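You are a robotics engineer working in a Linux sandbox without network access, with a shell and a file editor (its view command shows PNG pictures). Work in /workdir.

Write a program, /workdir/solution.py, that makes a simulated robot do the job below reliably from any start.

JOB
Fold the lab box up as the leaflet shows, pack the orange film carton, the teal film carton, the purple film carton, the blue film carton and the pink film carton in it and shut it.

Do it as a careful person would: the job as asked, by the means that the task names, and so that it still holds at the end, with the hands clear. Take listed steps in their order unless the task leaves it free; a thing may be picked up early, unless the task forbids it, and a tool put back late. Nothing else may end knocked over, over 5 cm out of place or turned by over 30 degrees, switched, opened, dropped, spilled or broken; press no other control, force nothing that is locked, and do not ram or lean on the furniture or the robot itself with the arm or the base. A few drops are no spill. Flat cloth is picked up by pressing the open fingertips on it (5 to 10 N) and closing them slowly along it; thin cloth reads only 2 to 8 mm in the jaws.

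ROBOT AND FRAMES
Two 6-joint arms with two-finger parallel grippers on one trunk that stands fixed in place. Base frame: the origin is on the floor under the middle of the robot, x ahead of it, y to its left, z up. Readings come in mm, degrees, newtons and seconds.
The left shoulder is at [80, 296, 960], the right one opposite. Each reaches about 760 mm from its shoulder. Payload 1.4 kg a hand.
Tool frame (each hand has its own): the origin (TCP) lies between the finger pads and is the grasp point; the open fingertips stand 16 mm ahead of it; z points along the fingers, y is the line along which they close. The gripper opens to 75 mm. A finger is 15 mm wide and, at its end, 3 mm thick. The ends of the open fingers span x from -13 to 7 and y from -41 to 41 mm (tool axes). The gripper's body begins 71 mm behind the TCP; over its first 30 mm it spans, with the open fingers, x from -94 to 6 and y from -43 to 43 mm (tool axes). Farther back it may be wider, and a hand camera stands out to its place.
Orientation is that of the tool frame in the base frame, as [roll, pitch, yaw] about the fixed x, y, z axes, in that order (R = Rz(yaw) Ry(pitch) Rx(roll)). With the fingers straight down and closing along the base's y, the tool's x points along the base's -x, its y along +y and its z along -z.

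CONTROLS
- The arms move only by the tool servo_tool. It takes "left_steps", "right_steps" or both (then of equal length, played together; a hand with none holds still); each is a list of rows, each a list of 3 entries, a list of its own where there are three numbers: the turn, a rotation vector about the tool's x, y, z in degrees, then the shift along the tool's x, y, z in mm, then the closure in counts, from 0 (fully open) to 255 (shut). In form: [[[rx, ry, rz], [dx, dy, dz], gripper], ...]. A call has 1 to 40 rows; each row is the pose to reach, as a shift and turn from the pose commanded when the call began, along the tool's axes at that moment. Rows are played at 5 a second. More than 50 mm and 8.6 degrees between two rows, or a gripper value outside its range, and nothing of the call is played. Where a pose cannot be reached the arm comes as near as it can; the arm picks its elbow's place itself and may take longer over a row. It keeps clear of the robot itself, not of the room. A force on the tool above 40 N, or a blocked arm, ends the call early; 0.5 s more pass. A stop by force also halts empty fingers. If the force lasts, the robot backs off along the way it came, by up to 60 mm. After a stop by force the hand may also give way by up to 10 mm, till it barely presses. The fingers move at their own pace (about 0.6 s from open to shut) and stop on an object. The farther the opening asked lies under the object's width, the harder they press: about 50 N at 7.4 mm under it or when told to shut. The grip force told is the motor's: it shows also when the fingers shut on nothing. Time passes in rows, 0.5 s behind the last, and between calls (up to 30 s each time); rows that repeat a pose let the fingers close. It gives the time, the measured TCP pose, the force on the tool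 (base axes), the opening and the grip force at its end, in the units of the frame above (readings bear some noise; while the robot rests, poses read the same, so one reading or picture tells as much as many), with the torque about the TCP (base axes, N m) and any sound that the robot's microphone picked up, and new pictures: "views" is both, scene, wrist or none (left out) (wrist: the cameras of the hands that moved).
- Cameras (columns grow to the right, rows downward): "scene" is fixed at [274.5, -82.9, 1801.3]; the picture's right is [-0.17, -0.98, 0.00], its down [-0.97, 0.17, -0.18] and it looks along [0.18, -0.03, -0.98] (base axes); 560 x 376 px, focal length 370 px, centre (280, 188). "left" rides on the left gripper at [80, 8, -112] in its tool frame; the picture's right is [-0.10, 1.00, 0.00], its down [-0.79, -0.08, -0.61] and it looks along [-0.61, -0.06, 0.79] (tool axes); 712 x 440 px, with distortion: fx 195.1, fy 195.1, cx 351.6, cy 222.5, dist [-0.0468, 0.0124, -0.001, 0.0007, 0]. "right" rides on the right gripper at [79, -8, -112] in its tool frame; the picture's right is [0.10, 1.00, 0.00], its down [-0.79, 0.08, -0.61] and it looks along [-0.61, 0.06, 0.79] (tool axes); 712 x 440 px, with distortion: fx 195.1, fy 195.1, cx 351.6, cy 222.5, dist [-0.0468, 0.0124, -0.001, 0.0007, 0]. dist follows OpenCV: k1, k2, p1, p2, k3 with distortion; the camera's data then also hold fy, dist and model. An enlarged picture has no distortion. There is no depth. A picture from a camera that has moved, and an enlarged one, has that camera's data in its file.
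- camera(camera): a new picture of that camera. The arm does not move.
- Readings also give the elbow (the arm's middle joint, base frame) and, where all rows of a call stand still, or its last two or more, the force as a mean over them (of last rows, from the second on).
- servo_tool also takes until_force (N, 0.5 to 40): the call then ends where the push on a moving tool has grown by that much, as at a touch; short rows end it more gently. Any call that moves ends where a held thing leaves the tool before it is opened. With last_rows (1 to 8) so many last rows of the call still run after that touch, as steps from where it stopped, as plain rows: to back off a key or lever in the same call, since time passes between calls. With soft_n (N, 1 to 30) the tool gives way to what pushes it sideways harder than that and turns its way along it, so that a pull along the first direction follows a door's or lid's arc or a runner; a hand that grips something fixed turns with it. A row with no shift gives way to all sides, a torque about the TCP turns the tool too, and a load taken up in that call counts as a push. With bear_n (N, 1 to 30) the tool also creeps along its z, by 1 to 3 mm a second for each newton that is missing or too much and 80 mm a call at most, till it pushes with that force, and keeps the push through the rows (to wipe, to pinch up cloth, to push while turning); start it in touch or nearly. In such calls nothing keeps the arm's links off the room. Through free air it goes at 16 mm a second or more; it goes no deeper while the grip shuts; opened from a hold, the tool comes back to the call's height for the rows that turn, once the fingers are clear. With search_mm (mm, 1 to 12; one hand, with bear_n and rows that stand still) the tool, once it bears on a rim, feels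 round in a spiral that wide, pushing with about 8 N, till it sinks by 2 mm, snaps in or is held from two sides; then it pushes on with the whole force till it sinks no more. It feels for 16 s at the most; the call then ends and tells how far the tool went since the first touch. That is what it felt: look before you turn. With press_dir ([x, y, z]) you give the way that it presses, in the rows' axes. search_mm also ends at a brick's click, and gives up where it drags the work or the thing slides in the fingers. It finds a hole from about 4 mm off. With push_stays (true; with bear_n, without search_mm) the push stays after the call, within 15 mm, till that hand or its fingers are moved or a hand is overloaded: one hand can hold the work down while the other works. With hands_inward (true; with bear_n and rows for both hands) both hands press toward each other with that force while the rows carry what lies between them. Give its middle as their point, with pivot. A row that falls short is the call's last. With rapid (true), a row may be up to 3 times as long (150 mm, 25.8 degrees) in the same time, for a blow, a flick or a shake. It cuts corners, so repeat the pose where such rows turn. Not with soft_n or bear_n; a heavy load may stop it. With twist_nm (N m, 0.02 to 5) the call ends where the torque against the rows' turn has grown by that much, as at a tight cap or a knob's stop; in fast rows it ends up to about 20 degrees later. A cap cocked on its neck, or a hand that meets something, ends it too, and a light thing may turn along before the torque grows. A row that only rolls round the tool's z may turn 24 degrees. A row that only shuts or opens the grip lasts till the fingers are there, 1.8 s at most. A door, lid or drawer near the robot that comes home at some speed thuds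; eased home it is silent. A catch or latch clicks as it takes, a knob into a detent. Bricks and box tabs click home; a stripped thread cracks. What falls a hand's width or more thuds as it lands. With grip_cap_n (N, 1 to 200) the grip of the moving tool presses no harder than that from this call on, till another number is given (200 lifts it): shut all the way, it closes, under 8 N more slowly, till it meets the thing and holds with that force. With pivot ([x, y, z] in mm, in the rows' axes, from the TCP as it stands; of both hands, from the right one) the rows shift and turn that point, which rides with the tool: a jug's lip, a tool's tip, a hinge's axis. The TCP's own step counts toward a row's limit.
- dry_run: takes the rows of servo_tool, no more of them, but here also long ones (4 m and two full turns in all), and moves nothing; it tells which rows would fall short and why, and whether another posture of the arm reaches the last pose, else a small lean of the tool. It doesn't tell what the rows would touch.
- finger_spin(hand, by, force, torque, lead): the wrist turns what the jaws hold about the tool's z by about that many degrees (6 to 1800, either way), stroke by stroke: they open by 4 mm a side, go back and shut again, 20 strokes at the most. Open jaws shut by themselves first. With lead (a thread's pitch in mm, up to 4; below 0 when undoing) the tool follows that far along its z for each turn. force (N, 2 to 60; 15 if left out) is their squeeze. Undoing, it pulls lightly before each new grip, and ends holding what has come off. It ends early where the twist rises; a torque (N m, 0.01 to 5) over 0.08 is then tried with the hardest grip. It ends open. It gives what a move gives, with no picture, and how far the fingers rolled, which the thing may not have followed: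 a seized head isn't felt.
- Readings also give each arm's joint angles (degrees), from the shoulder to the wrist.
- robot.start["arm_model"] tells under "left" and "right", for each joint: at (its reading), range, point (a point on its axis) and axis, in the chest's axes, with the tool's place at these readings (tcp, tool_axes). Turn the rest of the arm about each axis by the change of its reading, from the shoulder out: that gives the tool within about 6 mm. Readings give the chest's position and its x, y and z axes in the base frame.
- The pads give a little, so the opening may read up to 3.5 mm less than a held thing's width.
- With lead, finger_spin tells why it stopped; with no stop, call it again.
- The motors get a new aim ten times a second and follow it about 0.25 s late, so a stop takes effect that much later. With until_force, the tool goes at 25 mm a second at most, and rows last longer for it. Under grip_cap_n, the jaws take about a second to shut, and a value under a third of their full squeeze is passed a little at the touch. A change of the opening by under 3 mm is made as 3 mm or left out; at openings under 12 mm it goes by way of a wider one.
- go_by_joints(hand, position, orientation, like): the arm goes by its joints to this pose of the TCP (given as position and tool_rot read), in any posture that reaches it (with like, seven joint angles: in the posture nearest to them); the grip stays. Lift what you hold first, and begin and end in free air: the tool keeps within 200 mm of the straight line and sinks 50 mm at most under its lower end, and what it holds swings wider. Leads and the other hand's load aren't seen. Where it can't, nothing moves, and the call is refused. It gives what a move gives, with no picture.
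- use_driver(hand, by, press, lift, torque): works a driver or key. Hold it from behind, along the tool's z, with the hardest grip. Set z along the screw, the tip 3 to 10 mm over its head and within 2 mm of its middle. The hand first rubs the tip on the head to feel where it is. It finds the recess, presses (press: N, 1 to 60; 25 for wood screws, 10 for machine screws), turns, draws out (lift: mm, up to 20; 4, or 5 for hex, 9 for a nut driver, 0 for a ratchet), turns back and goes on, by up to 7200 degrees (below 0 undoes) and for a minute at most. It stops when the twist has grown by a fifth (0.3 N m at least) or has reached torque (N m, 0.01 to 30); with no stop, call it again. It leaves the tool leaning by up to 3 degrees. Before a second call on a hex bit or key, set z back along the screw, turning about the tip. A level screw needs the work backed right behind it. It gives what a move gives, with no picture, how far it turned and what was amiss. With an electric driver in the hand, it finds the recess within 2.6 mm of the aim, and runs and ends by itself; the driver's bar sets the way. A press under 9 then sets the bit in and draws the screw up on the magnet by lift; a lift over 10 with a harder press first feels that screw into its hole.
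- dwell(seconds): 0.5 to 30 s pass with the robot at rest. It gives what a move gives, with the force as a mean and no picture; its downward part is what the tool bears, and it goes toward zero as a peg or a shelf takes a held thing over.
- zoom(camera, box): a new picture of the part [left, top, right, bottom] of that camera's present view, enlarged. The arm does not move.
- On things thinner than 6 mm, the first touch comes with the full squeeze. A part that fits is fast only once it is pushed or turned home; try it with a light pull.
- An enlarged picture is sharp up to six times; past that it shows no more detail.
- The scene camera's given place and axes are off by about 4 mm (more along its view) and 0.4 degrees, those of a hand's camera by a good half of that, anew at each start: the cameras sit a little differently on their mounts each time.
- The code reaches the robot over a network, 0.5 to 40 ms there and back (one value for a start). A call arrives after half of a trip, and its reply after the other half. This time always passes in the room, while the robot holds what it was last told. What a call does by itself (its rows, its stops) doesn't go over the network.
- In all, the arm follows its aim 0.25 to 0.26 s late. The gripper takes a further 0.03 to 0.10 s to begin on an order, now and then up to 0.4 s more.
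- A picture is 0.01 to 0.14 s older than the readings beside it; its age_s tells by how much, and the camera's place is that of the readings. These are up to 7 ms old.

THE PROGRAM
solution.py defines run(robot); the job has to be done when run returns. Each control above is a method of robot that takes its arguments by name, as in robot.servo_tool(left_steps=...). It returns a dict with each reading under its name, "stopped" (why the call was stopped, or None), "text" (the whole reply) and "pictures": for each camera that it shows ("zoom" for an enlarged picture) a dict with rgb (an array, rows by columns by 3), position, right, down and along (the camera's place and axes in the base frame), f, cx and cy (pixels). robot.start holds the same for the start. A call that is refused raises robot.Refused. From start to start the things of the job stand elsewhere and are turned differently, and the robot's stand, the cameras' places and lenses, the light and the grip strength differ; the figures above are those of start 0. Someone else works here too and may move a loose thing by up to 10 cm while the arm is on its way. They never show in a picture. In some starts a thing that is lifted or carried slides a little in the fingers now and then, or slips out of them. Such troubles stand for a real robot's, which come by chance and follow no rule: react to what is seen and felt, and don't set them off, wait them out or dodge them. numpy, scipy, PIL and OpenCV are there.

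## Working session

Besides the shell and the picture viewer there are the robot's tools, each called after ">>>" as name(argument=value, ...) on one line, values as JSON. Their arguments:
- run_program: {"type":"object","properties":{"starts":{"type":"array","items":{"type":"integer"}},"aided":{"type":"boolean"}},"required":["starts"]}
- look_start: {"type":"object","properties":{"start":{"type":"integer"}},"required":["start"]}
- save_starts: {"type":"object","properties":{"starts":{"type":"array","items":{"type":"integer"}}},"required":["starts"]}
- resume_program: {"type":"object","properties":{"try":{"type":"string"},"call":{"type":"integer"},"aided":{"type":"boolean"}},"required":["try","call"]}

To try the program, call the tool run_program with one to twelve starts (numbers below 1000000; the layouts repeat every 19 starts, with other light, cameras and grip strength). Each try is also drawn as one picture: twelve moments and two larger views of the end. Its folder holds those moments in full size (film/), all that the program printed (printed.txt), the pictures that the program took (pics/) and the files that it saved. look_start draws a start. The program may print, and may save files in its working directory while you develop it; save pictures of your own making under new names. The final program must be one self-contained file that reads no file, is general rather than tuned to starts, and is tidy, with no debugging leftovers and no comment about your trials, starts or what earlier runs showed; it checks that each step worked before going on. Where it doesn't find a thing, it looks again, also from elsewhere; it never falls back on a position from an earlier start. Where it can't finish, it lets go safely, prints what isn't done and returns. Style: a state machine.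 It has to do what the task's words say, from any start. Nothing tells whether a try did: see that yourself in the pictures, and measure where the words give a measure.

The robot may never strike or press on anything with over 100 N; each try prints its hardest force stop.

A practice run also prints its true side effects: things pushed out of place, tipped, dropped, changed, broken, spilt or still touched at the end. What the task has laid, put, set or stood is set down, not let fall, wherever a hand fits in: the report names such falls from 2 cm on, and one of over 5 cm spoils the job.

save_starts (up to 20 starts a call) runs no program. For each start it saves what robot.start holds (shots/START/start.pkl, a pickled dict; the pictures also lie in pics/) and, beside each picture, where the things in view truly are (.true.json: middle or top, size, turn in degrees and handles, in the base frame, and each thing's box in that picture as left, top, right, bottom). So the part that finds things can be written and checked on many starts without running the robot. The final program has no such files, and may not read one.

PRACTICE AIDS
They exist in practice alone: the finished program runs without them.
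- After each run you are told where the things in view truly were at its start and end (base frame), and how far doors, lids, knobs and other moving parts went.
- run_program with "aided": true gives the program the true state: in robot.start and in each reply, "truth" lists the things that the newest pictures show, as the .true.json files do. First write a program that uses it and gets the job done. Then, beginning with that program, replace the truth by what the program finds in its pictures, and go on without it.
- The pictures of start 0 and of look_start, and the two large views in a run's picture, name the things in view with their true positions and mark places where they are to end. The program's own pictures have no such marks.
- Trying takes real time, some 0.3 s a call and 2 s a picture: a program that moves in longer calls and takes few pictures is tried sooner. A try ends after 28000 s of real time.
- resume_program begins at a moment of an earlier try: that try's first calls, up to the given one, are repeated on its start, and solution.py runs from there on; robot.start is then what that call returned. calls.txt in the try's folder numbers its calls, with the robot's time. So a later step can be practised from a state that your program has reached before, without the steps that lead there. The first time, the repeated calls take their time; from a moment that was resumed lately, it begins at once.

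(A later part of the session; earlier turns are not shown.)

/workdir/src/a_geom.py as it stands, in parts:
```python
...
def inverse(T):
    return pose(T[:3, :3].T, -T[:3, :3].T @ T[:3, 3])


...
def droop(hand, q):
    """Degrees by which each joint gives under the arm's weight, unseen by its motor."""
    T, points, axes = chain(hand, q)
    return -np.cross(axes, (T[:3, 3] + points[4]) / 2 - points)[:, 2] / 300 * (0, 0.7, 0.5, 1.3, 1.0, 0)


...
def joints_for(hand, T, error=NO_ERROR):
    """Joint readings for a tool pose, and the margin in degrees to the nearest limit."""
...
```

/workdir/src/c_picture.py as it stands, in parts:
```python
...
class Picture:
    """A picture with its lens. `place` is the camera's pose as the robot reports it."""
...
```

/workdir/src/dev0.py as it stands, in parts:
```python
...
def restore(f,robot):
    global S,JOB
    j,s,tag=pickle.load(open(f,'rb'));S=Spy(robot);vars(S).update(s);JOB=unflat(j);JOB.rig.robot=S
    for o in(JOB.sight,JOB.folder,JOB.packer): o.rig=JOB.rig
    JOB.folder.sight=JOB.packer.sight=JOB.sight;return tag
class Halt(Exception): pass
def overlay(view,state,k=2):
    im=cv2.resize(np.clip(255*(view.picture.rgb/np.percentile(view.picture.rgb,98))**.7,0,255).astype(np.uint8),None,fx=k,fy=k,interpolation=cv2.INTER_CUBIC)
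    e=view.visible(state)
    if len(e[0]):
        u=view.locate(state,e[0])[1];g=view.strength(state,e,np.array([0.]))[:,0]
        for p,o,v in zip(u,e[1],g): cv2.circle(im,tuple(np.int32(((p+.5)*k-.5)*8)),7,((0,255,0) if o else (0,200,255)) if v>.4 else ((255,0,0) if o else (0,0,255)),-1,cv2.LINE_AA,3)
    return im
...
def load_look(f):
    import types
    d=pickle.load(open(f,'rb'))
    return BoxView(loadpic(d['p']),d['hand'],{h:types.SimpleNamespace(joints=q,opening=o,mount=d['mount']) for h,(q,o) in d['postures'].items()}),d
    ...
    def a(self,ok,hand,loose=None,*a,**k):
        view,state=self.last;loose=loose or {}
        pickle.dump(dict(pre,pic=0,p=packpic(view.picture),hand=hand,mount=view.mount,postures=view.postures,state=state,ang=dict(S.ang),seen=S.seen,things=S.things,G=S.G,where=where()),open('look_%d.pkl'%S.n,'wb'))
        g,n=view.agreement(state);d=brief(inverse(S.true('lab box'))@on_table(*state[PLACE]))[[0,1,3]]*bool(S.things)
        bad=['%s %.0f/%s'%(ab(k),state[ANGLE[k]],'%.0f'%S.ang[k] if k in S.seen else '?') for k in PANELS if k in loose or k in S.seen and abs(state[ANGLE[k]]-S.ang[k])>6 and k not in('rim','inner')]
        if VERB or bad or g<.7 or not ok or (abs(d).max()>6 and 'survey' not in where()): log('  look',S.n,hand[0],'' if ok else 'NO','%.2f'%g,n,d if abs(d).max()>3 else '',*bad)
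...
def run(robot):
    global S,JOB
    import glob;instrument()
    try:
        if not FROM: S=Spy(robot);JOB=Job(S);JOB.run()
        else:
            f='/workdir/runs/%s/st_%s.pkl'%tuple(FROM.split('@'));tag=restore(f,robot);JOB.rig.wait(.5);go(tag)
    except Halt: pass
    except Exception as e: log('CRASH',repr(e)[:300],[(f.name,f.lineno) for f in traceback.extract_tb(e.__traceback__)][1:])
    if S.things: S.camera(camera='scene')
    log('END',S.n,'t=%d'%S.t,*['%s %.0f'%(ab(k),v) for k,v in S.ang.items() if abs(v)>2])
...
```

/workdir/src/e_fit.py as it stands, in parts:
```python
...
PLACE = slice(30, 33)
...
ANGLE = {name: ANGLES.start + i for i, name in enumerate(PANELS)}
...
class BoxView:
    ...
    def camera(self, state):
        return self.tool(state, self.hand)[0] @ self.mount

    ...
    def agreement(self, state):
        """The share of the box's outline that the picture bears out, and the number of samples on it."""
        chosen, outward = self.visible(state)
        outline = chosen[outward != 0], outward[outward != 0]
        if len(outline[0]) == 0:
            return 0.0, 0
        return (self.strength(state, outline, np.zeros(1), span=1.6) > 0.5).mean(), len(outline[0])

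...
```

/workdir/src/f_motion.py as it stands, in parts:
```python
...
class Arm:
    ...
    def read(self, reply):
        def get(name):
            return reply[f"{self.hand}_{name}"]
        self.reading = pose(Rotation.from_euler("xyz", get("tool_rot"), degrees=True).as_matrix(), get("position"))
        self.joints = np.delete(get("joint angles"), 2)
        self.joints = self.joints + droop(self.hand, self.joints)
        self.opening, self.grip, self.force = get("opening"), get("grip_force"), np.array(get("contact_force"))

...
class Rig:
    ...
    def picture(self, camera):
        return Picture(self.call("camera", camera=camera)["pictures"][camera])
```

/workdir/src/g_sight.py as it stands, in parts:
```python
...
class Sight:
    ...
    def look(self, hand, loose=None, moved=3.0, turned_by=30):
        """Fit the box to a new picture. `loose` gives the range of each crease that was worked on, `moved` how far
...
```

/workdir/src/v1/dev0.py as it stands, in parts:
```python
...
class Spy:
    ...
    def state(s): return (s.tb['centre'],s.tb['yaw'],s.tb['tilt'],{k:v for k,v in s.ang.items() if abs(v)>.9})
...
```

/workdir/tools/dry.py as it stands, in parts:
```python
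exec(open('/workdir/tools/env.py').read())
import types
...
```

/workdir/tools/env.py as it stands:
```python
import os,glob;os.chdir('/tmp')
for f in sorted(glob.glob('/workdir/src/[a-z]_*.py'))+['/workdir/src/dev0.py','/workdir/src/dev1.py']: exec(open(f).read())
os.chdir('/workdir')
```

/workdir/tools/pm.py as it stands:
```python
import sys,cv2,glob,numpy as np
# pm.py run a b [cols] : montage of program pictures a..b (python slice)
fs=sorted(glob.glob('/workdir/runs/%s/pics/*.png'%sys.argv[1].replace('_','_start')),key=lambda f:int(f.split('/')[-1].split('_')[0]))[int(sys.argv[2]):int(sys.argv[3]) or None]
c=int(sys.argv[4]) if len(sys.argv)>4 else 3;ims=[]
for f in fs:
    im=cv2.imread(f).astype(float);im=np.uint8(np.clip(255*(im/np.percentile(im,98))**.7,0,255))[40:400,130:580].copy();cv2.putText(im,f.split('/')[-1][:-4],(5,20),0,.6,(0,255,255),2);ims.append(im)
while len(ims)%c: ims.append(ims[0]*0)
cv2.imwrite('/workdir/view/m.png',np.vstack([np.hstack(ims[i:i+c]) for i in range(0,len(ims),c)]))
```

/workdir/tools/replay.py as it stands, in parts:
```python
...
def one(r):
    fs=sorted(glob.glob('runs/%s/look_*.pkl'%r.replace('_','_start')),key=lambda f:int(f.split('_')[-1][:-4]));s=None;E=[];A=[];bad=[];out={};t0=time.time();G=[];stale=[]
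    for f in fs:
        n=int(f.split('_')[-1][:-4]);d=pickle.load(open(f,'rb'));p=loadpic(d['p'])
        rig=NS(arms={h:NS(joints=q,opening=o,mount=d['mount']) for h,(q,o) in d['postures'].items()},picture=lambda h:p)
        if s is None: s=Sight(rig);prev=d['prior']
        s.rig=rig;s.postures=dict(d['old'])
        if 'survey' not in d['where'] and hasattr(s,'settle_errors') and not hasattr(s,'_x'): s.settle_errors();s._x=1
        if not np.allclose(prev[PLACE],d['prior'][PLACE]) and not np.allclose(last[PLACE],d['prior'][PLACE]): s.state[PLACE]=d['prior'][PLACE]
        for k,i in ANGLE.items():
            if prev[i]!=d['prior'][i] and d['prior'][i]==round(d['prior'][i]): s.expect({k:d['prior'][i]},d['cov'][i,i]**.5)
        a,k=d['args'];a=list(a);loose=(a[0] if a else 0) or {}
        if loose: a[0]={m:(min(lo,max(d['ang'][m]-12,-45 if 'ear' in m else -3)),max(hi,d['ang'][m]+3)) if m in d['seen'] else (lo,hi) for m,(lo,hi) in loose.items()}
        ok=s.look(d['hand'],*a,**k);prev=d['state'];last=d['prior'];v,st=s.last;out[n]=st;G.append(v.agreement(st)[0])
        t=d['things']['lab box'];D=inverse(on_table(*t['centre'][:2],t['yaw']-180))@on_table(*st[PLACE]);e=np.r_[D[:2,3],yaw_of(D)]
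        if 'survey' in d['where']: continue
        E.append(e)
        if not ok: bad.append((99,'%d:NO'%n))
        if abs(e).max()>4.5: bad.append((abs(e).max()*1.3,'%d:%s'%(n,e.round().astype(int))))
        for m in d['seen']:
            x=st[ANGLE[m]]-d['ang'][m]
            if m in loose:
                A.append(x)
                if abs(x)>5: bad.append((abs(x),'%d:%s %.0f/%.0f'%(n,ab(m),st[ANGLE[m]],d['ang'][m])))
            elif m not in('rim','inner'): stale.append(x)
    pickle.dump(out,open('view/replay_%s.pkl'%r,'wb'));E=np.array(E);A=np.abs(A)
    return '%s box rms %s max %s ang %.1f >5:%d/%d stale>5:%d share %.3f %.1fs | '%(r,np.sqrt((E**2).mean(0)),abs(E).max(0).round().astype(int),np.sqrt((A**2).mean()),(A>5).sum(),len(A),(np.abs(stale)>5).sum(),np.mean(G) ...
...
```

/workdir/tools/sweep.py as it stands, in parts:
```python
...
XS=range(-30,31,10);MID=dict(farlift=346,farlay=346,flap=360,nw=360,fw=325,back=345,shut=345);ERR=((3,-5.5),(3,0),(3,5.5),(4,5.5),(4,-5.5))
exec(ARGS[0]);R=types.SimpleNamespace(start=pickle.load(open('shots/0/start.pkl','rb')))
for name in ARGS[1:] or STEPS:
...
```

>>> run_program(starts=[102,105,108,111], aided=true)

```text
start 102: the program ran to its end; ended at 1914 s after 878 calls; force stops 0; side effects: none; picture: runs/117_start102/film.png
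truly, at the start (base frame, mm): lab box middle [327.0, 110.0, 741.0], turned -168.0 degrees; orange film carton middle [585.0, 394.0, 754.0], turned 154.0 degrees; lab box inside top [327.0, 109.0, 743.0], turned -168.0 degrees; teal film carton middle [626.0, 60.0, 754.0], turned -79.0 degrees; purple film carton middle [541.0, 175.0, 754.0], turned 90.0 degrees; blue film carton middle [546.0, 16.0, 758.0], turned -84.0 degrees; pink film carton middle [519.0, 98.0, 758.0], turned 169.0 degrees; lab box wall top middle [299.0, 236.0, 741.0], turned to -0.0 degrees (shut 90.0, open 0.0); lab box inner wall middle [293.0, 262.0, 741.0], turned to 0.0 degrees (shut 90.0, open 0.0); lab box front wall middle [305.0, 209.0, 741.0], turned to -0.0 degrees (shut 90.0, open 0.0); lab box left front ear middle [408.0, 233.0, 741.0], turned to -0.0 degrees (shut 90.0, open 0.0); lab box right front ear middle [202.0, 188.0, 741.0], turned to -0.0 degrees (shut 90.0, open 0.0); lab box left side middle [430.0, 133.0, 741.0], turned to 0.0 degrees (shut 90.0, open 0.0); lab box right side middle [224.0, 88.0, 741.0], turned to 0.0 degrees (shut 90.0, open 0.0); lab box lid flap middle [388.0, -170.0, 741.0], turned to 0.0 degrees (shut 90.0, open 0.0); lab box back wall middle [348.0, 12.0, 741.0], turned to -0.0 degrees (shut 90.0, open 0.0)
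truly, at the end (base frame, mm): lab box middle [350.0, 25.0, 741.0], turned -179.0 degrees; lab box inside top [350.0, 23.0, 743.0], turned -179.0 degrees; lab box wall top middle [349.0, 98.0, 789.0], turned to 92.7 degrees (shut 90.0, open 0.0); lab box front wall middle [349.0, 102.0, 766.0], turned to 89.4 degrees (shut 90.0, open 0.0); lab box inner wall middle [349.0, 95.0, 766.0], turned to 86.5 degrees (shut 90.0, open 0.0); lab box back wall middle [352.0, -53.0, 766.0], turned to 87.5 degrees (shut 90.0, open 0.0); lab box left back ear middle [406.0, -48.0, 766.0], turned to 89.4 degrees (shut 90.0, open 0.0); lab box lid middle [351.0, 18.0, 786.0], turned to 95.1 degrees (shut 90.0, open 0.0); lab box right side middle [269.0, 24.0, 766.0], turned to 89.7 degrees (shut 90.0, open 0.0); lab box right lid wing middle [273.0, 19.0, 768.0], turned to 89.6 degrees (shut 90.0, open 0.0); yellow-dotted cap middle [365.0, 575.0, 746.0], turned 90.0 degrees; lab box left side middle [432.0, 26.0, 766.0], turned to 89.7 degrees (shut 90.0, open 0.0); lab box left lid wing middle [428.0, 21.0, 768.0], turned to 89.0 degrees (shut 90.0, open 0.0); blue-dotted cap middle [460.0, 575.0, 746.0], turned 90.0 degrees; white-taped lens middle [465.0, 665.0, 776.0], turned -95.0 degrees
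truly, parts that move: lab box wall top turns from 90 (shut) to 0 (open) degrees: -0 at the start, -0.4 to 94.5 on the way, 92.7 at the end; lab box inner wall turns from 90 (shut) to 0 (open) degrees: 0 at the start, 0 to 138.9 on the way, 86.5 at the end; lab box front wall turns from 90 (shut) to 0 (open) degrees: -0 at the start, -0.1 to 90.6 on the way, 89.4 at the end; lab box left front ear turns from 90 (shut) to 0 (open) degrees: -0 at the start, -23.8 to 139 on the way, 89.6 at the end; lab box right front ear turns from 90 (shut) to 0 (open) degrees: -0 at the start, -27.5 to 141.7 on the way, 89.6 at the end; lab box left side turns from 90 (shut) to 0 (open) degrees: 0 at the start, 0 to 144.6 on the way, 89.7 at the end; lab box right side turns from 90 (shut) to 0 (open) degrees: 0 at the start, 0 to 146 on the way, 89.7 at the end; lab box lid flap turns from 90 (shut) to 0 (open) degrees: 0 at the start, 0 to 109 on the way, 84.5 at the end
The box is folded, packed and shut.

start 105: the program ran to its end; ended at 2073 s after 980 calls; force stops 1, the hardest at 40 N; side effects: none; picture: runs/117_start105/film.png
truly, at the start (base frame, mm): lab box middle [353.0, 98.0, 741.0], turned 151.0 degrees; orange film carton middle [599.0, 272.0, 754.0], turned -149.0 degrees; lab box inside top [352.0, 96.0, 743.0], turned 151.0 degrees; teal film carton middle [549.0, 80.0, 754.0], turned 125.0 degrees; purple film carton middle [490.0, -67.0, 754.0], turned 142.0 degrees; blue film carton middle [481.0, -166.0, 758.0], turned 169.0 degrees; pink film carton middle [554.0, -253.0, 758.0], turned 166.0 degrees; lab box left lid wing middle [341.0, -123.0, 741.0], turned to 0.0 degrees (shut 90.0, open 0.0); lab box left back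 ear middle [397.0, -41.0, 741.0], turned to 0.0 degrees (shut 90.0, open 0.0); lab box lid middle [259.0, -74.0, 741.0], turned to 0.0 degrees (shut 90.0, open 0.0); lab box lid flap middle [215.0, -154.0, 741.0], turned to 0.0 degrees (shut 90.0, open 0.0); lab box right back ear middle [212.0, 61.0, 741.0], turned to 0.0 degrees (shut 90.0, open 0.0); lab box right side middle [261.0, 149.0, 741.0], turned to 0.0 degrees (shut 90.0, open 0.0); lab box back wall middle [305.0, 9.0, 741.0], turned to -0.0 degrees (shut 90.0, open 0.0); lab box right lid wing middle [174.0, -31.0, 741.0], turned to 0.0 degrees (shut 90.0, open 0.0); lab box left side middle [446.0, 47.0, 741.0], turned to -0.0 degrees (shut 90.0, open 0.0)
truly, at the end (base frame, mm): lab box middle [347.0, 22.0, 741.0], turned -179.0 degrees; lab box inside top [347.0, 20.0, 743.0], turned -179.0 degrees; lab box wall top middle [346.0, 95.0, 790.0], turned to 85.0 degrees (shut 90.0, open 0.0); yellow-dotted cap middle [315.0, 475.0, 746.0], turned 90.0 degrees; lab box front wall middle [346.0, 98.0, 766.0], turned to 89.4 degrees (shut 90.0, open 0.0); lab box right front ear middle [294.0, 94.0, 766.0], turned to 89.6 degrees (shut 90.0, open 0.0); lab box inner wall middle [346.0, 91.0, 766.0], turned to 94.1 degrees (shut 90.0, open 0.0); blue-dotted cap middle [410.0, 475.0, 746.0], turned 90.0 degrees; lab box back wall middle [349.0, -56.0, 766.0], turned to 87.5 degrees (shut 90.0, open 0.0); green-taped lens middle [315.0, 565.0, 773.0], turned -105.0 degrees; lab box left back ear middle [403.0, -51.0, 766.0], turned to 89.5 degrees (shut 90.0, open 0.0); green-dotted cap middle [220.0, 535.0, 746.0], turned 90.0 degrees; lab box lid middle [347.0, 14.0, 787.0], turned to 94.7 degrees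 (shut 90.0, open 0.0); lab box right side middle [266.0, 20.0, 766.0], turned to 89.6 degrees (shut 90.0, open 0.0); lab box right lid wing middle [270.0, 15.0, 768.0], turned to 89.8 degrees (shut 90.0, open 0.0); lab box left side middle [429.0, 23.0, 766.0], turned to 89.6 degrees (shut 90.0, open 0.0)
truly, parts that move: lab box left lid wing turns from 90 (shut) to 0 (open) degrees: 0 at the start, 0 to 146.4 on the way, 87.8 at the end; lab box left back ear turns from 90 (shut) to 0 (open) degrees: 0 at the start, -27.9 to 153.6 on the way, 89.5 at the end; lab box lid turns from 90 (shut) to 0 (open) degrees: 0 at the start, -18.6 to 94.7 on the way, 94.7 at the end; lab box lid flap turns from 90 (shut) to 0 (open) degrees: 0 at the start, 0 to 109.9 on the way, 85 at the end; lab box right back ear turns from 90 (shut) to 0 (open) degrees: 0 at the start, -27.9 to 151.5 on the way, 89.5 at the end; lab box right side turns from 90 (shut) to 0 (open) degrees: 0 at the start, 0 to 146.6 on the way, 89.6 at the end; lab box back wall turns from 90 (shut) to 0 (open) degrees: -0 at the start, -0.5 to 90.5 on the way, 87.5 at the end; lab box right lid wing turns from 90 (shut) to 0 (open) degrees: 0 at the start, 0 to 155.5 on the way, 89.8 at the end
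The box is folded, packed and shut.

start 108: the program ran to its end; ended at 1895 s after 854 calls; force stops 0; side effects: none; picture: runs/117_start108/film.png
truly, at the start (base frame, mm): lab box middle [344.0, 214.0, 741.0], turned -173.0 degrees; orange film carton middle [551.0, 400.0, 754.0], turned 104.0 degrees; lab box inside top [344.0, 212.0, 743.0], turned -173.0 degrees; teal film carton middle [559.0, 214.0, 754.0], turned -109.0 degrees; purple film carton middle [533.0, -38.0, 754.0], turned 22.0 degrees; blue film carton middle [426.0, -185.0, 758.0], turned 164.0 degrees; pink film carton middle [520.0, -145.0, 758.0], turned 70.0 degrees; lab box front wall middle [331.0, 314.0, 741.0], turned to -0.0 degrees (shut 90.0, open 0.0); lab box wall top middle [327.0, 341.0, 741.0], turned to -0.0 degrees (shut 90.0, open 0.0); lab box inner wall middle [324.0, 368.0, 741.0], turned to 0.0 degrees (shut 90.0, open 0.0); lab box right front ear middle [226.0, 302.0, 741.0], turned to -0.0 degrees (shut 90.0, open 0.0); lab box right side middle [239.0, 200.0, 741.0], turned to -0.0 degrees (shut 90.0, open 0.0); lab box left front ear middle [435.0, 329.0, 741.0], turned to -0.0 degrees (shut 90.0, open 0.0); lab box left side middle [449.0, 227.0, 741.0], turned to -0.0 degrees (shut 90.0, open 0.0); lab box back wall middle [357.0, 114.0, 741.0], turned to -0.0 degrees (shut 90.0, open 0.0); lab box right back ear middle [252.0, 101.0, 741.0], turned to 0.0 degrees (shut 90.0, open 0.0)
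truly, at the end (base frame, mm): lab box middle [344.0, 22.0, 741.0], turned -178.0 degrees; lab box inside top [344.0, 20.0, 743.0], turned -178.0 degrees; lab box wall top middle [341.0, 95.0, 789.0], turned to 92.7 degrees (shut 90.0, open 0.0); lab box front wall middle [341.0, 99.0, 766.0], turned to 89.4 degrees (shut 90.0, open 0.0); lab box inner wall middle [341.0, 91.0, 766.0], turned to 86.4 degrees (shut 90.0, open 0.0); yellow-dotted cap middle [315.0, 525.0, 746.0], turned 90.0 degrees; lab box back wall middle [346.0, -56.0, 766.0], turned to 87.5 degrees (shut 90.0, open 0.0); blue-dotted cap middle [410.0, 525.0, 746.0], turned 90.0 degrees; lab box left back ear middle [401.0, -50.0, 766.0], turned to 89.4 degrees (shut 90.0, open 0.0); lab box lid middle [344.0, 15.0, 786.0], turned to 95.1 degrees (shut 90.0, open 0.0); lab box right side middle [262.0, 19.0, 766.0], turned to 89.7 degrees (shut 90.0, open 0.0); lab box right lid wing middle [267.0, 14.0, 768.0], turned to 89.8 degrees (shut 90.0, open 0.0); lab box left side middle [425.0, 25.0, 766.0], turned to 89.7 degrees (shut 90.0, open 0.0); lab box left lid wing middle [421.0, 20.0, 768.0], turned to 89.6 degrees (shut 90.0, open 0.0)
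truly, parts that move: lab box front wall turns from 90 (shut) to 0 (open) degrees: -0 at the start, -0.1 to 90.6 on the way, 89.4 at the end; lab box wall top turns from 90 (shut) to 0 (open) degrees: -0 at the start, -0.3 to 93.8 on the way, 92.7 at the end; lab box inner wall turns from 90 (shut) to 0 (open) degrees: 0 at the start, 0 to 129 on the way, 86.4 at the end; lab box right front ear turns from 90 (shut) to 0 (open) degrees: -0 at the start, -27.9 to 148.7 on the way, 89.6 at the end; lab box right side turns from 90 (shut) to 0 (open) degrees: -0 at the start, -0 to 146.5 on the way, 89.7 at the end; lab box left front ear turns from 90 (shut) to 0 (open) degrees: -0 at the start, -26.9 to 141.2 on the way, 89.6 at the end; lab box left side turns from 90 (shut) to 0 (open) degrees: -0 at the start, -0 to 145.8 on the way, 89.7 at the end; lab box back wall turns from 90 (shut) to 0 (open) degrees: -0 at the start, -0.3 to 90.5 on the way, 87.5 at the end
The box is folded, packed and shut.

start 111: the program ran to its end; ended at 1812 s after 829 calls; force stops 0; side effects: none; picture: runs/117_start111/film.png
truly, at the start (base frame, mm): lab box middle [308.0, 1.0, 741.0], turned -161.0 degrees; orange film carton middle [442.0, 168.0, 754.0], turned -90.0 degrees; lab box inside top [309.0, -1.0, 743.0], turned -161.0 degrees; teal film carton middle [546.0, 31.0, 754.0], turned -67.0 degrees; purple film carton middle [549.0, -65.0, 754.0], turned 73.0 degrees; blue film carton middle [540.0, -246.0, 758.0], turned 4.0 degrees; pink film carton middle [543.0, -338.0, 758.0], turned 111.0 degrees; lab box front wall middle [275.0, 96.0, 741.0], turned to -0.0 degrees (shut 90.0, open 0.0); lab box wall top middle [266.0, 121.0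, 741.0], turned to -0.0 degrees (shut 90.0, open 0.0); lab box left front ear middle [374.0, 132.0, 741.0], turned to -0.0 degrees (shut 90.0, open 0.0); lab box inner wall middle [257.0, 147.0, 741.0], turned to 0.0 degrees (shut 90.0, open 0.0); lab box left side middle [408.0, 35.0, 741.0], turned to -0.0 degrees (shut 90.0, open 0.0); lab box right front ear middle [175.0, 62.0, 741.0], turned to -0.0 degrees (shut 90.0, open 0.0); lab box right back ear middle [242.0, -129.0, 741.0], turned to 0.0 degrees (shut 90.0, open 0.0); lab box back wall middle [342.0, -95.0, 741.0], turned to -0.0 degrees (shut 90.0, open 0.0); lab box right lid wing middle [284.0, -219.0, 741.0], turned to 0.0 degrees (shut 90.0, open 0.0)
truly, at the end (base frame, mm): lab box middle [347.0, 24.0, 741.0], turned -178.0 degrees; yellow-dotted cap middle [315.0, 375.0, 746.0], turned 90.0 degrees; blue-dotted cap middle [410.0, 375.0, 746.0], turned 90.0 degrees; white-taped lens middle [415.0, 465.0, 776.0], turned -95.0 degrees; lab box wall top middle [345.0, 97.0, 789.0], turned to 94.3 degrees (shut 90.0, open 0.0); lab box front wall middle [345.0, 101.0, 766.0], turned to 89.4 degrees (shut 90.0, open 0.0); lab box inner wall middle [345.0, 94.0, 765.0], turned to 84.8 degrees (shut 90.0, open 0.0); lab box back wall middle [349.0, -54.0, 766.0], turned to 87.5 degrees (shut 90.0, open 0.0); lab box left back ear middle [404.0, -48.0, 766.0], turned to 89.4 degrees (shut 90.0, open 0.0); lab box lid middle [347.0, 17.0, 786.0], turned to 95.1 degrees (shut 90.0, open 0.0); lab box right side middle [266.0, 22.0, 766.0], turned to 89.8 degrees (shut 90.0, open 0.0); lab box right lid wing middle [270.0, 17.0, 768.0], turned to 89.1 degrees (shut 90.0, open 0.0); white-dotted cap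 middle [500.0, 510.0, 746.0], turned 90.0 degrees; lab box left side middle [429.0, 26.0, 766.0], turned to 89.8 degrees (shut 90.0, open 0.0); lab box left lid wing middle [423.0, 21.0, 768.0], turned to 93.9 degrees (shut 90.0, open 0.0); leaflet middle [704.0, 435.0, 873.0], turned -90.0 degrees
truly, parts that move: lab box front wall turns from 90 (shut) to 0 (open) degrees: -0 at the start, -0.1 to 90.6 on the way, 89.4 at the end; lab box wall top turns from 90 (shut) to 0 (open) degrees: -0 at the start, -0.1 to 95.3 on the way, 94.3 at the end; lab box left front ear turns from 90 (shut) to 0 (open) degrees: -0 at the start, -29 to 142.1 on the way, 89.6 at the end; lab box inner wall turns from 90 (shut) to 0 (open) degrees: 0 at the start, 0 to 105.5 on the way, 84.8 at the end; lab box left side turns from 90 (shut) to 0 (open) degrees: -0 at the start, -0 to 146.9 on the way, 89.8 at the end; lab box right front ear turns from 90 (shut) to 0 (open) degrees: -0 at the start, -24.4 to 147 on the way, 89.6 at the end; lab box right back ear turns from 90 (shut) to 0 (open) degrees: 0 at the start, -24.3 to 144.4 on the way, 89.4 at the end; lab box back wall turns from 90 (shut) to 0 (open) degrees: -0 at the start, -0.1 to 90.5 on the way, 87.5 at the end
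The box is folded, packed and shut.
```

```bash
cd /workdir; ./sm 117; ./lg 117_start102 1200 shut; ./lg 117_start105 1000 roll_front_wall
```

```text
117_102 #clear@66 pickx6 nox2 dragx2 #place@178 #clear@183 #place@183 #sides@195 ~NS #ears@326 ~NSx2 #roll@394 LEFT:clasp click,click:clasp #square@453 #crease@482 #raise@685 #pack@726 pickx5 #shut@843 #check@867 END@878 lid95 rim93
117_105 #clear@66 pickx7 #place@214 #sides@247 F40:stroke #ears@399 #roll@459 click,click:clasp #square@543 #crease@572 #raise@777 #pack@818 pickx5 #shut@943 #check@969 END@980 lid95 rim85
117_108 #clear@66 pickx6 nox2 #place@151 #sides@174 #ears@305 #roll@365 LEFT:roll_front click,click:clasp #square@421 #crease@450 #raise@655 #pack@696 pickx5 #shut@817 #check@843 END@854 lid95 rim93
117_111 #clear@66 pickx3 #place@134 #sides@145 #ears@288 #roll@345 click,click:press_tabs #square@405 #crease@426 #raise@634 #pack@675 pickx5 #shut@792 #check@818 END@829 lid95 rim94
== 117_start102
# shut 843 . lid 64/64 flap 78/64;
# check_lid 867 . .
END 878 t=1914 rim 93 inner 86 front 89 FFE 90 NFE 90 FS 90 NS 90 flap 84 back 88 NW 90 FBE 89 NBE 89 FW 89 lid 95
== 117_start105
# roll_front_wall 459 . . .
TEXT 536 heard: click, click roll_front_wall>press_tabs>clasp>persist .
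# square_back_ears 543 . >133 . >142 .
# crease_lid 572 . . . . . . >112 . >117 . >149 . . .
TEXT 758 row 8 (right): LEFT crease_lid>lift>stroke . >149 .
# raise_back_wall 777
look 818 l 1.00 166 [0 -4 0] back 34/?
# pack 818 818 orange l c0 [508 284 -75]; -> z5,-3
held 829 [5.2 0. 0. ] [0. 0. 0.] [-3 -1 2 0] 1 841 teal l c0 [448 332 -90]; -> z7,-2 FBE 91/84; 866 purple r c0 [568 -136 -90]; -> z3,-1 FBE 90/84 NBE 90/84; FBE 90/84; 891 blue l c0 [280 392 0]; -> z21,-0 FBE 90/84; 918 pink r c0 [544 -256 -90]; -> z14,-4 {TIGHT joint travel x1, TIGHT joint settle x1, TIGHT joint pick x1}
# shut 943 lid 56/57 flap 71/65; .
# check_lid 969 . .
END 980 t=2073 FW 88 FBE 90 lid 95 flap 85 NBE 90 NS 90 back 88 NW 90 FS 90 NFE 90 inner 94 rim 85 front 89 FFE 90
```

```bash
cd /workdir && grep camera runs/116_start102/calls.txt | tail -18 | cut -d' ' -f1 | tr '\n' ' '; echo; grep camera runs/116_start105/calls.txt | tail -18 | cut -d' ' -f1 | tr '\n' ' '; ls runs/116_start102/pics/*.png | sed 's/.*\///' | sort -n | tail -18 | tr '\n' ' '; python3 tools/pm.py 116_102 -16 -13
```

```text
848 851 856 867 869 871 873 875 889 892 895 898 914 917 933 936 952 955 
440 446 452 455 468 482 503 508 520 550 559 564 576 606 615 620 632 662 912_left.png 915_left.png 920_left.png 932_left.png 934_left.png 936_left.png 938_left.png 940_left.png 954_left.png 957_left.png 960_left.png 963_left.png 980_left.png 983_left.png 999_left.png 1002_left.png 1018_left.png 1021_left.png 
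```

View /workdir/view/m.png

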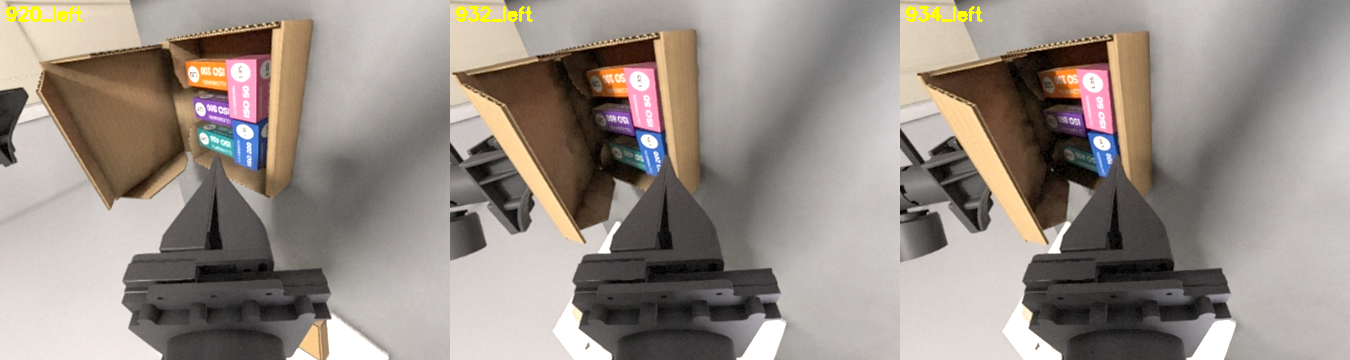

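```bash
cd /workdir && cat src/e_fit.py | sed -n '1,60p'; cat > tools/cf.py <<'E'
exec(open('/workdir/tools/env.py').read())
# cf.py cleanrun devrun@call 'loose dict' pics... : fit pictures of a clean run with the arm errors of a dev run
import json,types
R=types.SimpleNamespace(start={},Refused=Exception)
r,c=sys.argv[2].replace('_','_start').split('@');ims=[]
for n in sys.argv[4:]:
    restore('runs/%s/st_%s.pkl'%(r,c),R)
    f=glob.glob('runs/%s/pics/%s_*.png'%(sys.argv[1].replace('_','_start'),n))[0];h=f.split('_')[-1][:-4];d=json.load(open(f[:-3]+'json'));d['rgb']=cv2.imread(f)[...,::-1]
    p=Picture(d);st=pickle.load(open('shots/0/start.pkl','rb'));a=JOB.rig.arms[h]
    l=sorted(glob.glob('runs/%s/look_*.pkl'%r),key=lambda f:int(f.split('_')[-1][:-4]));m=next(x['mount'] for x in (pickle.load(open(k,'rb')) for k in l) if x['hand']==h)
    q=joints_for(h,p.place@inverse(m))[0];a.joints=q+droop(h,q);a.opening=0;JOB.rig.picture=lambda h:p
    loose=eval(sys.argv[3]);s=JOB.sight;s.look(h,loose,10);v,state=s.last
    print(n,h,'%.2f %d'%v.agreement(state),state[PLACE].round(),{k:round(state[ANGLE[k]]) for k in loose});ims.append(overlay(v,state,1.5)[30:450,195:800,::-1])
cv2.imwrite('view/m.png',np.hstack(ims[:3]))
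E
python3 tools/cf.py 116_102 117_102@843 '{"back":(20,95),"lid":(-10,90),"flap":(40,80)}' 915 920 932 934 936 938 940
```

```text
# ---------------------------------------------------------------- fitting the box to a picture
# One vector holds all that is estimated. For each arm: its lasting errors, and the play of its joints,
# which goes with the posture. For the box: x, y and yaw on the table, and every crease's angle.

OFFSET = {"left": slice(0, 9), "right": slice(15, 24)}
PLAY = {"left": slice(9, 15), "right": slice(24, 30)}
PLACE = slice(30, 33)
ANGLES = slice(33, 33 + len(PANELS))
ANGLE = {name: ANGLES.start + i for i, name in enumerate(PANELS)}


def on_table(x, y, yaw=0.0):
    return pose(rot("z", yaw), (x, y, TABLE))


def panel_places(state):
    poses = panel_poses(dict(zip(PANELS, state[ANGLES])))
    return on_table(*state[PLACE]) @ np.array([poses[name] for name in PANELS])


def panel_corners(state):
    return [apply(T, [(x, y, 0) for x, y in panel[3]]) for T, panel in zip(panel_places(state), PANELS.values())]


def edge_points(state):
    T = panel_places(state)[EDGE_PANEL]
    return np.einsum("nij,nj->ni", T[:, :3, :3], EDGE_POINT) + T[:, :3, 3]


class BoxView:
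    """A hand camera's picture, compared with the edges that a state would show in it."""

    def __init__(self, picture, hand, arms):
        self.picture, self.hand, self.mount = picture, hand, arms[hand].mount
        self.postures = {name: (arm.joints, arm.opening) for name, arm in arms.items()}
        rgb = cv2.GaussianBlur(picture.rgb, (0, 0), 0.5)
        light = rgb.sum(-1) + 20
        self.features = np.dstack([(rgb[..., 0] - rgb[..., 2]) / light, np.log(light)])

    def tool(self, state, hand):
        return chain(hand, self.postures[hand][0] + state[PLAY[hand]], state[OFFSET[hand]])

    def camera(self, state):
        return self.tool(state, self.hand)[0] @ self.mount

    def hands(self, state):
        return np.vstack([hand_solids(self.tool(state, hand)[0], self.postures[hand][1], hand != self.hand)
                          for hand in HANDS])

    def locate(self, state, chosen):
        """Points, pixels, pixel steps along a millimetre, and unit normals of the chosen edge samples."""
        T, into = panel_places(state)[EDGE_PANEL[chosen]], inverse(self.camera(state))
        points = np.einsum("nij,nj->ni", T[:, :3, :3], EDGE_POINT[chosen]) + T[:, :3, 3]
        onward = points + np.einsum("nij,nj->ni", T[:, :3, :3], EDGE_DIRECTION[chosen])
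        pixels = self.picture.project(apply(into, points))
        along = self.picture.project(apply(into, onward)) - pixels
        return points, pixels, along, unit(along[:, ::-1] * (1, -1) + 1e-9)

915 left 0.88 203 [350.  23.   1.] {'back': 68, 'lid': 36, 'flap': 69}
920 left 0.75 202 [355.  22.   1.] {'back': 56, 'lid': 47, 'flap': 62}
932 left 0.79 238 [361.   6.   2.] {'back': 99, 'lid': 37, 'flap': 53}
934 left 0.99 211 [358.  55.   2.] {'back': 79, 'lid': 55, 'flap': 56}
936 left 0.80 239 [360.  10.   2.] {'back': 73, 'lid': 68, 'flap': 62}
938 left 0.78 226 [360.  10.   2.] {'back': 91, 'lid': 54, 'flap': 61}
940 left 0.81 177 [360.  10.   2.] {'back': 86, 'lid': 67, 'flap': 76}
```

```bash
cd /workdir && python3 - <<'E'
exec(open('/workdir/tools/env.py').read())
import json
for n in (915,920,932,954): print(n,np.round(json.load(open('runs/116_start102/pics/%d_left.json'%n))['position']))
ims=[]
for n in range(838,875):
    f='runs/117_start102/look_%d.pkl'%n
    if os.path.exists(f):
        v,d=load_look(f);print(n,v.picture.place[:3,3].round(),d['state'][PLACE],d['things']['lab box']['centre'],d['where'],{k:round(d['ang'][k]) for k in('back','lid','far back ear','near back ear')});ims.append(v.picture.rgb[...,::-1])
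def g(im): im=im.astype(float);return cv2.resize(np.uint8(np.clip(255*(im/np.percentile(im,98))**.55,0,255))[45:295,100:460],None,fx=2,fy=2,interpolation=cv2.INTER_CUBIC)
cv2.imwrite('view/m.png',np.vstack([np.hstack([g(cv2.imread('runs/116_start102/pics/%d_left.png'%n)) for n in(920,932)]),np.hstack([g(i) for i in ims[1:3]])]))
E
sed -n '853,868p' runs/116_start102/calls.txt | tr '\n' ';'; echo; sed -n '845,860p' runs/117_start102/calls.txt | tr '\n' ';'
```

```text
915 [314. 245. 934.]
920 [276. 188. 952.]
932 [274. 226. 934.]
954 [318. 229. 935.]
843 [248.  62. 976.] [350.2  24.7   0.3] [349.0, 25.0, 741.0] pack>pack>lay_in>check_box>a {'back': 35, 'lid': -2, 'far back ear': 85, 'near back ear': 85}
846 [277. 189. 952.] [350.6  25.6   0.5] [349.0, 25.0, 741.0] shut>bring_lid_over>hold>a {'back': 35, 'lid': -2, 'far back ear': 85, 'near back ear': 85}
857 [275. 229. 934.] [349.8  26.2   0.9] [350.0, 26.0, 741.0] shut>bring_lid_over>a {'back': 90, 'lid': 59, 'far back ear': 90, 'near back ear': 90}
859 [275. 229. 934.] [349.7  26.5   0.9] [350.0, 26.0, 741.0] shut>bring_lid_over>a {'back': 90, 'lid': 64, 'far back ear': 90, 'near back ear': 90}
872 [312. 247. 936.] [351.2  25.7   0.9] [350.0, 25.0, 741.0] check_lid>inspect>a {'back': 88, 'lid': 95, 'far back ear': 89, 'near back ear': 89}
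853 1887.5 s go_by_joints;854 1890.6 s servo_tool;855 1891.3 s go_by_joints;856 1891.3 s camera;857 1892.9 s servo_tool;858 1894.9 s servo_tool;859 1898.6 s servo_tool;860 1899.3 s go_by_joints;861 1902.2 s servo_tool;862 1910.8 s servo_tool;863 1911.5 s servo_tool;864 1914.2 s servo_tool;865 1915.4 s servo_tool;866 1916.1 s go_by_joints;867 1916.1 s camera;868 1918.9 s servo_tool;
845 1840.6 s go_by_joints;846 1840.6 s camera;847 1842.3 s servo_tool;848 1844.2 s servo_tool;849 1848.0 s servo_tool;850 1848.7 s go_by_joints;851 1851.4 s servo_tool;852 1860.0 s servo_tool;853 1861.7 s servo_tool;854 1864.2 s servo_tool;855 1865.3 s servo_tool;856 1866.1 s go_by_joints;857 1866.1 s camera;858 1867.5 s servo_tool;859 1867.5 s camera;860 1869.4 s servo_tool;
```

View /workdir/view/m.png

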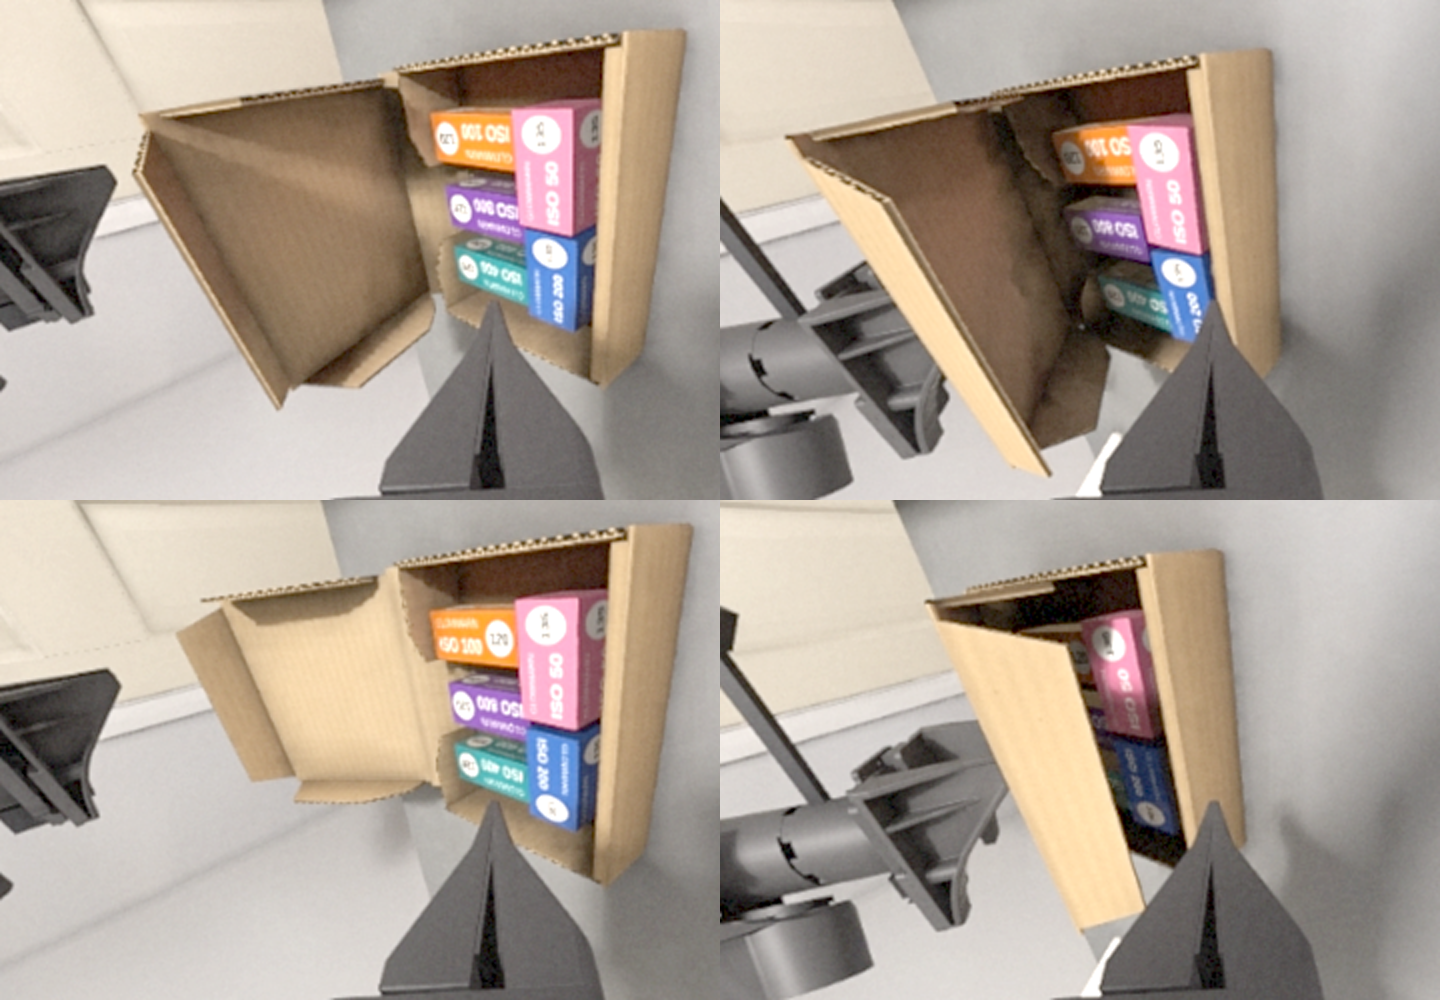

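```bash
cd /workdir && sed -n '828,848p' runs/116_start102/calls.txt | sed 's/servo_tool/s/;s/go_by_joints/g/' | tr '\n' ';'; echo; sed -n '855,872p' runs/117_start102/calls.txt | sed 's/servo_tool/s/;s/go_by_joints/g/'| tr '\n' ';'; python3 tools/pm.py 116_102 -20 -17; for d in runs/11[1347]*; do echo -n "${d#runs/} "; sed -n '/^# shut/,/^# check/p' $d/log.txt | grep -o "lid [0-9/?]* flap [0-9/?]*" | tr '\n' ';'; echo; done | sed 's/_start/_/;s/lid //g;s/flap/f/g' | tr '\n' ' '
```

```text
828 1832.3 s s;829 1834.1 s s;830 1836.6 s s;831 1837.7 s s;832 1838.4 s g;833 1838.4 s camera;834 1840.3 s s;835 1840.3 s camera;836 1842.4 s s;837 1843.7 s s;838 1850.1 s s;839 1852.4 s s;840 1856.7 s s;841 1858.4 s s;842 1868.9 s dwell;843 1873.5 s s;844 1876.8 s s;845 1877.5 s g;846 1879.0 s s;847 1879.7 s g;848 1879.7 s camera;
855 1865.3 s s;856 1866.1 s g;857 1866.1 s camera;858 1867.5 s s;859 1867.5 s camera;860 1869.4 s s;861 1870.7 s s;862 1876.8 s s;863 1879.8 s s;864 1884.1 s s;865 1885.8 s s;866 1896.3 s dwell;867 1900.9 s s;868 1904.2 s s;869 1904.9 s g;870 1906.5 s s;871 1907.2 s g;872 1907.2 s camera;111_11  111_19 59/59 f 77/67;64/66 f 71/67;84/85 f 85/92;70/82 f 62/92;86/83 f 85/92;89/83 f 85/92; 111_3 58/58 f 68/65;65/66 f 69/65; 111_4 58/58 f 72/67;64/66 f 73/67; 111_7 60/59 f 71/65;64/64 f 72/65; 111_8 59/58 f 69/65;64/65 f 71/65; 113_10 59/58 f 76/66;65/65 f 72/66; 113_11  113_13 57/58 f 67/64;63/65 f 73/64; 113_5 57/58 f 69/64;66/67 f 67/64; 113_6 58/58 f 71/64;65/64 f 81/64; 113_9 58/58 f 74/67;66/66 f 71/67; 114_1 59/58 f 72/66;65/66 f 77/66; 114_11 62/61 f 105/62;66/64 f 59/62; 114_12 57/57 f 70/64;63/66 f 67/64; 114_14 59/58 f 70/66;63/64 f 74/66; 114_15 59/58 f 75/66;65/66 f 75/66; 114_17 59/58 f 69/63;65/66 f 73/63; 114_18 59/58 f 73/65;64/64 f 61/65; 114_19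 59/59 f 81/68;64/65 f 78/68; 117_102 61/59 f 68/64;64/64 f 78/64; 117_105 56/57 f 71/65;65/66 f 70/65; 117_108 59/59 f 68/64;65/66 f 68/64; 117_111 59/59 f 72/66;65/66 f 76/66; 
```

View /workdir/view/m.png

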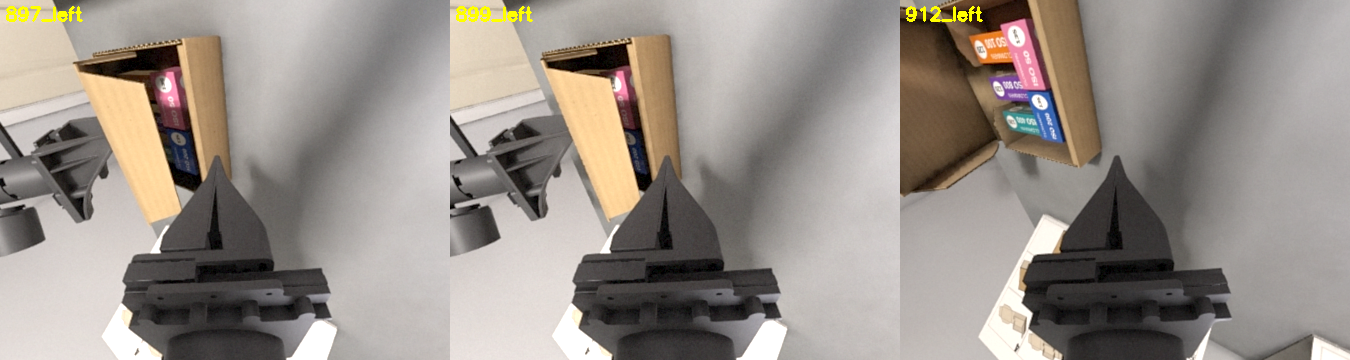

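```bash
cd /workdir && cat > solution.py <<'E'
def run(robot):
    th={}
    for c in ('left','right','scene'):
        for t in robot.camera(camera=c)['truth']: th[t['name']]=t
    print({n[8:]:round(t['now']) for n,t in th.items() if 'now' in t},[(n[:4],t['centre']) for n,t in th.items() if 'carton' in n])
E
```

```text
(no output)
```

>>> resume_program(try="116_start102", call=839, aided=true)

```text
start 102: the program ran to its end; ended at 1852 s after 3 calls; force stops 0; side effects: lab box back is still touched; lab box lid is still touched; lab box flap is still touched; picture: runs/118_start102/film.png
truly, at the start (base frame, mm): lab box middle [327.0, 110.0, 741.0], turned -168.0 degrees; orange film carton middle [585.0, 394.0, 754.0], turned 154.0 degrees; lab box inside top [327.0, 109.0, 743.0], turned -168.0 degrees; teal film carton middle [626.0, 60.0, 754.0], turned -79.0 degrees; purple film carton middle [541.0, 175.0, 754.0], turned 90.0 degrees; blue film carton middle [546.0, 16.0, 758.0], turned -84.0 degrees; pink film carton middle [519.0, 98.0, 758.0], turned 169.0 degrees; lab box wall top middle [299.0, 236.0, 741.0], turned to -0.0 degrees (shut 90.0, open 0.0); lab box inner wall middle [293.0, 262.0, 741.0], turned to 0.0 degrees (shut 90.0, open 0.0); lab box front wall middle [305.0, 209.0, 741.0], turned to -0.0 degrees (shut 90.0, open 0.0); lab box left front ear middle [408.0, 233.0, 741.0], turned to -0.0 degrees (shut 90.0, open 0.0); lab box right front ear middle [202.0, 188.0, 741.0], turned to -0.0 degrees (shut 90.0, open 0.0); lab box left side middle [430.0, 133.0, 741.0], turned to 0.0 degrees (shut 90.0, open 0.0); lab box right side middle [224.0, 88.0, 741.0], turned to 0.0 degrees (shut 90.0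, open 0.0); lab box lid flap middle [388.0, -170.0, 741.0], turned to 0.0 degrees (shut 90.0, open 0.0); lab box back wall middle [348.0, 12.0, 741.0], turned to -0.0 degrees (shut 90.0, open 0.0)
truly, at the end (base frame, mm): lab box middle [351.0, 23.0, 741.0], turned -179.0 degrees; blue film carton middle [382.0, 55.0, 761.0], turned -179.0 degrees; pink film carton middle [321.0, 51.0, 761.0], turned -179.0 degrees; lab box lid flap middle [350.0, 79.0, 813.0], turned to 111.0 degrees (shut 90.0, open 0.0); lab box back wall middle [353.0, -55.0, 766.0], turned to 87.2 degrees (shut 90.0, open 0.0); lab box wall top middle [350.0, 97.0, 789.0], turned to 92.0 degrees (shut 90.0, open 0.0); lab box lid middle [352.0, 13.0, 811.0], turned to 75.3 degrees (shut 90.0, open 0.0); lab box inner wall middle [350.0, 93.0, 766.0], turned to 87.2 degrees (shut 90.0, open 0.0); lab box right back ear middle [298.0, -51.0, 766.0], turned to 90.0 degrees (shut 90.0, open 0.0); lab box front wall middle [350.0, 100.0, 766.0], turned to 89.4 degrees (shut 90.0, open 0.0); lab box right front ear middle [298.0, 96.0, 766.0], turned to 89.6 degrees (shut 90.0, open 0.0); lab box right lid wing middle [274.0, 19.0, 794.0], turned to 89.5 degrees (shut 90.0, open 0.0); lab box left side middle [433.0, 25.0, 766.0], turned to 89.5 degrees (shut 90.0, open 0.0); lab box right side middle [270.0, 22.0, 766.0], turned to 89.6 degrees (shut 90.0, open 0.0); leaflet middle [765.0, 92.0, 873.0], turned -92.0 degrees
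truly, parts that move: lab box wall top turns from 90 (shut) to 0 (open) degrees: -0 at the start, -0.3 to 93.6 on the way, 92 at the end; lab box inner wall turns from 90 (shut) to 0 (open) degrees: 0 at the start, 0 to 138.8 on the way, 87.2 at the end; lab box front wall turns from 90 (shut) to 0 (open) degrees: -0 at the start, -0.1 to 90.6 on the way, 89.4 at the end; lab box left front ear turns from 90 (shut) to 0 (open) degrees: -0 at the start, -27.9 to 143.1 on the way, 89.6 at the end; lab box right front ear turns from 90 (shut) to 0 (open) degrees: -0 at the start, -27.5 to 140.7 on the way, 89.6 at the end; lab box left side turns from 90 (shut) to 0 (open) degrees: 0 at the start, 0 to 146.6 on the way, 89.5 at the end; lab box right side turns from 90 (shut) to 0 (open) degrees: 0 at the start, 0 to 146 on the way, 89.6 at the end; lab box lid flap turns from 90 (shut) to 0 (open) degrees: 0 at the start, 0 to 114.3 on the way, 111 at the end
{'lid flap': 111, 'back wall': 87, 'wall top': 92, 'lid': 75, 'inner wall': 87, 'left back ear': 91, 'right back ear': 90, 'front wall': 89, 'right front ear': 90, 'right lid wing': 90, 'left side': 90, 'right side': 90} [('oran', [310.0, -12.0, 757.0]), ('teal', [399.0, -9.0, 757.0]), ('purp', [354.0, -8.0, 757.0]), ('blue', [382.0, 55.0, 761.0]), ('pink', [321.0, 51.0, 761.0])]
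```

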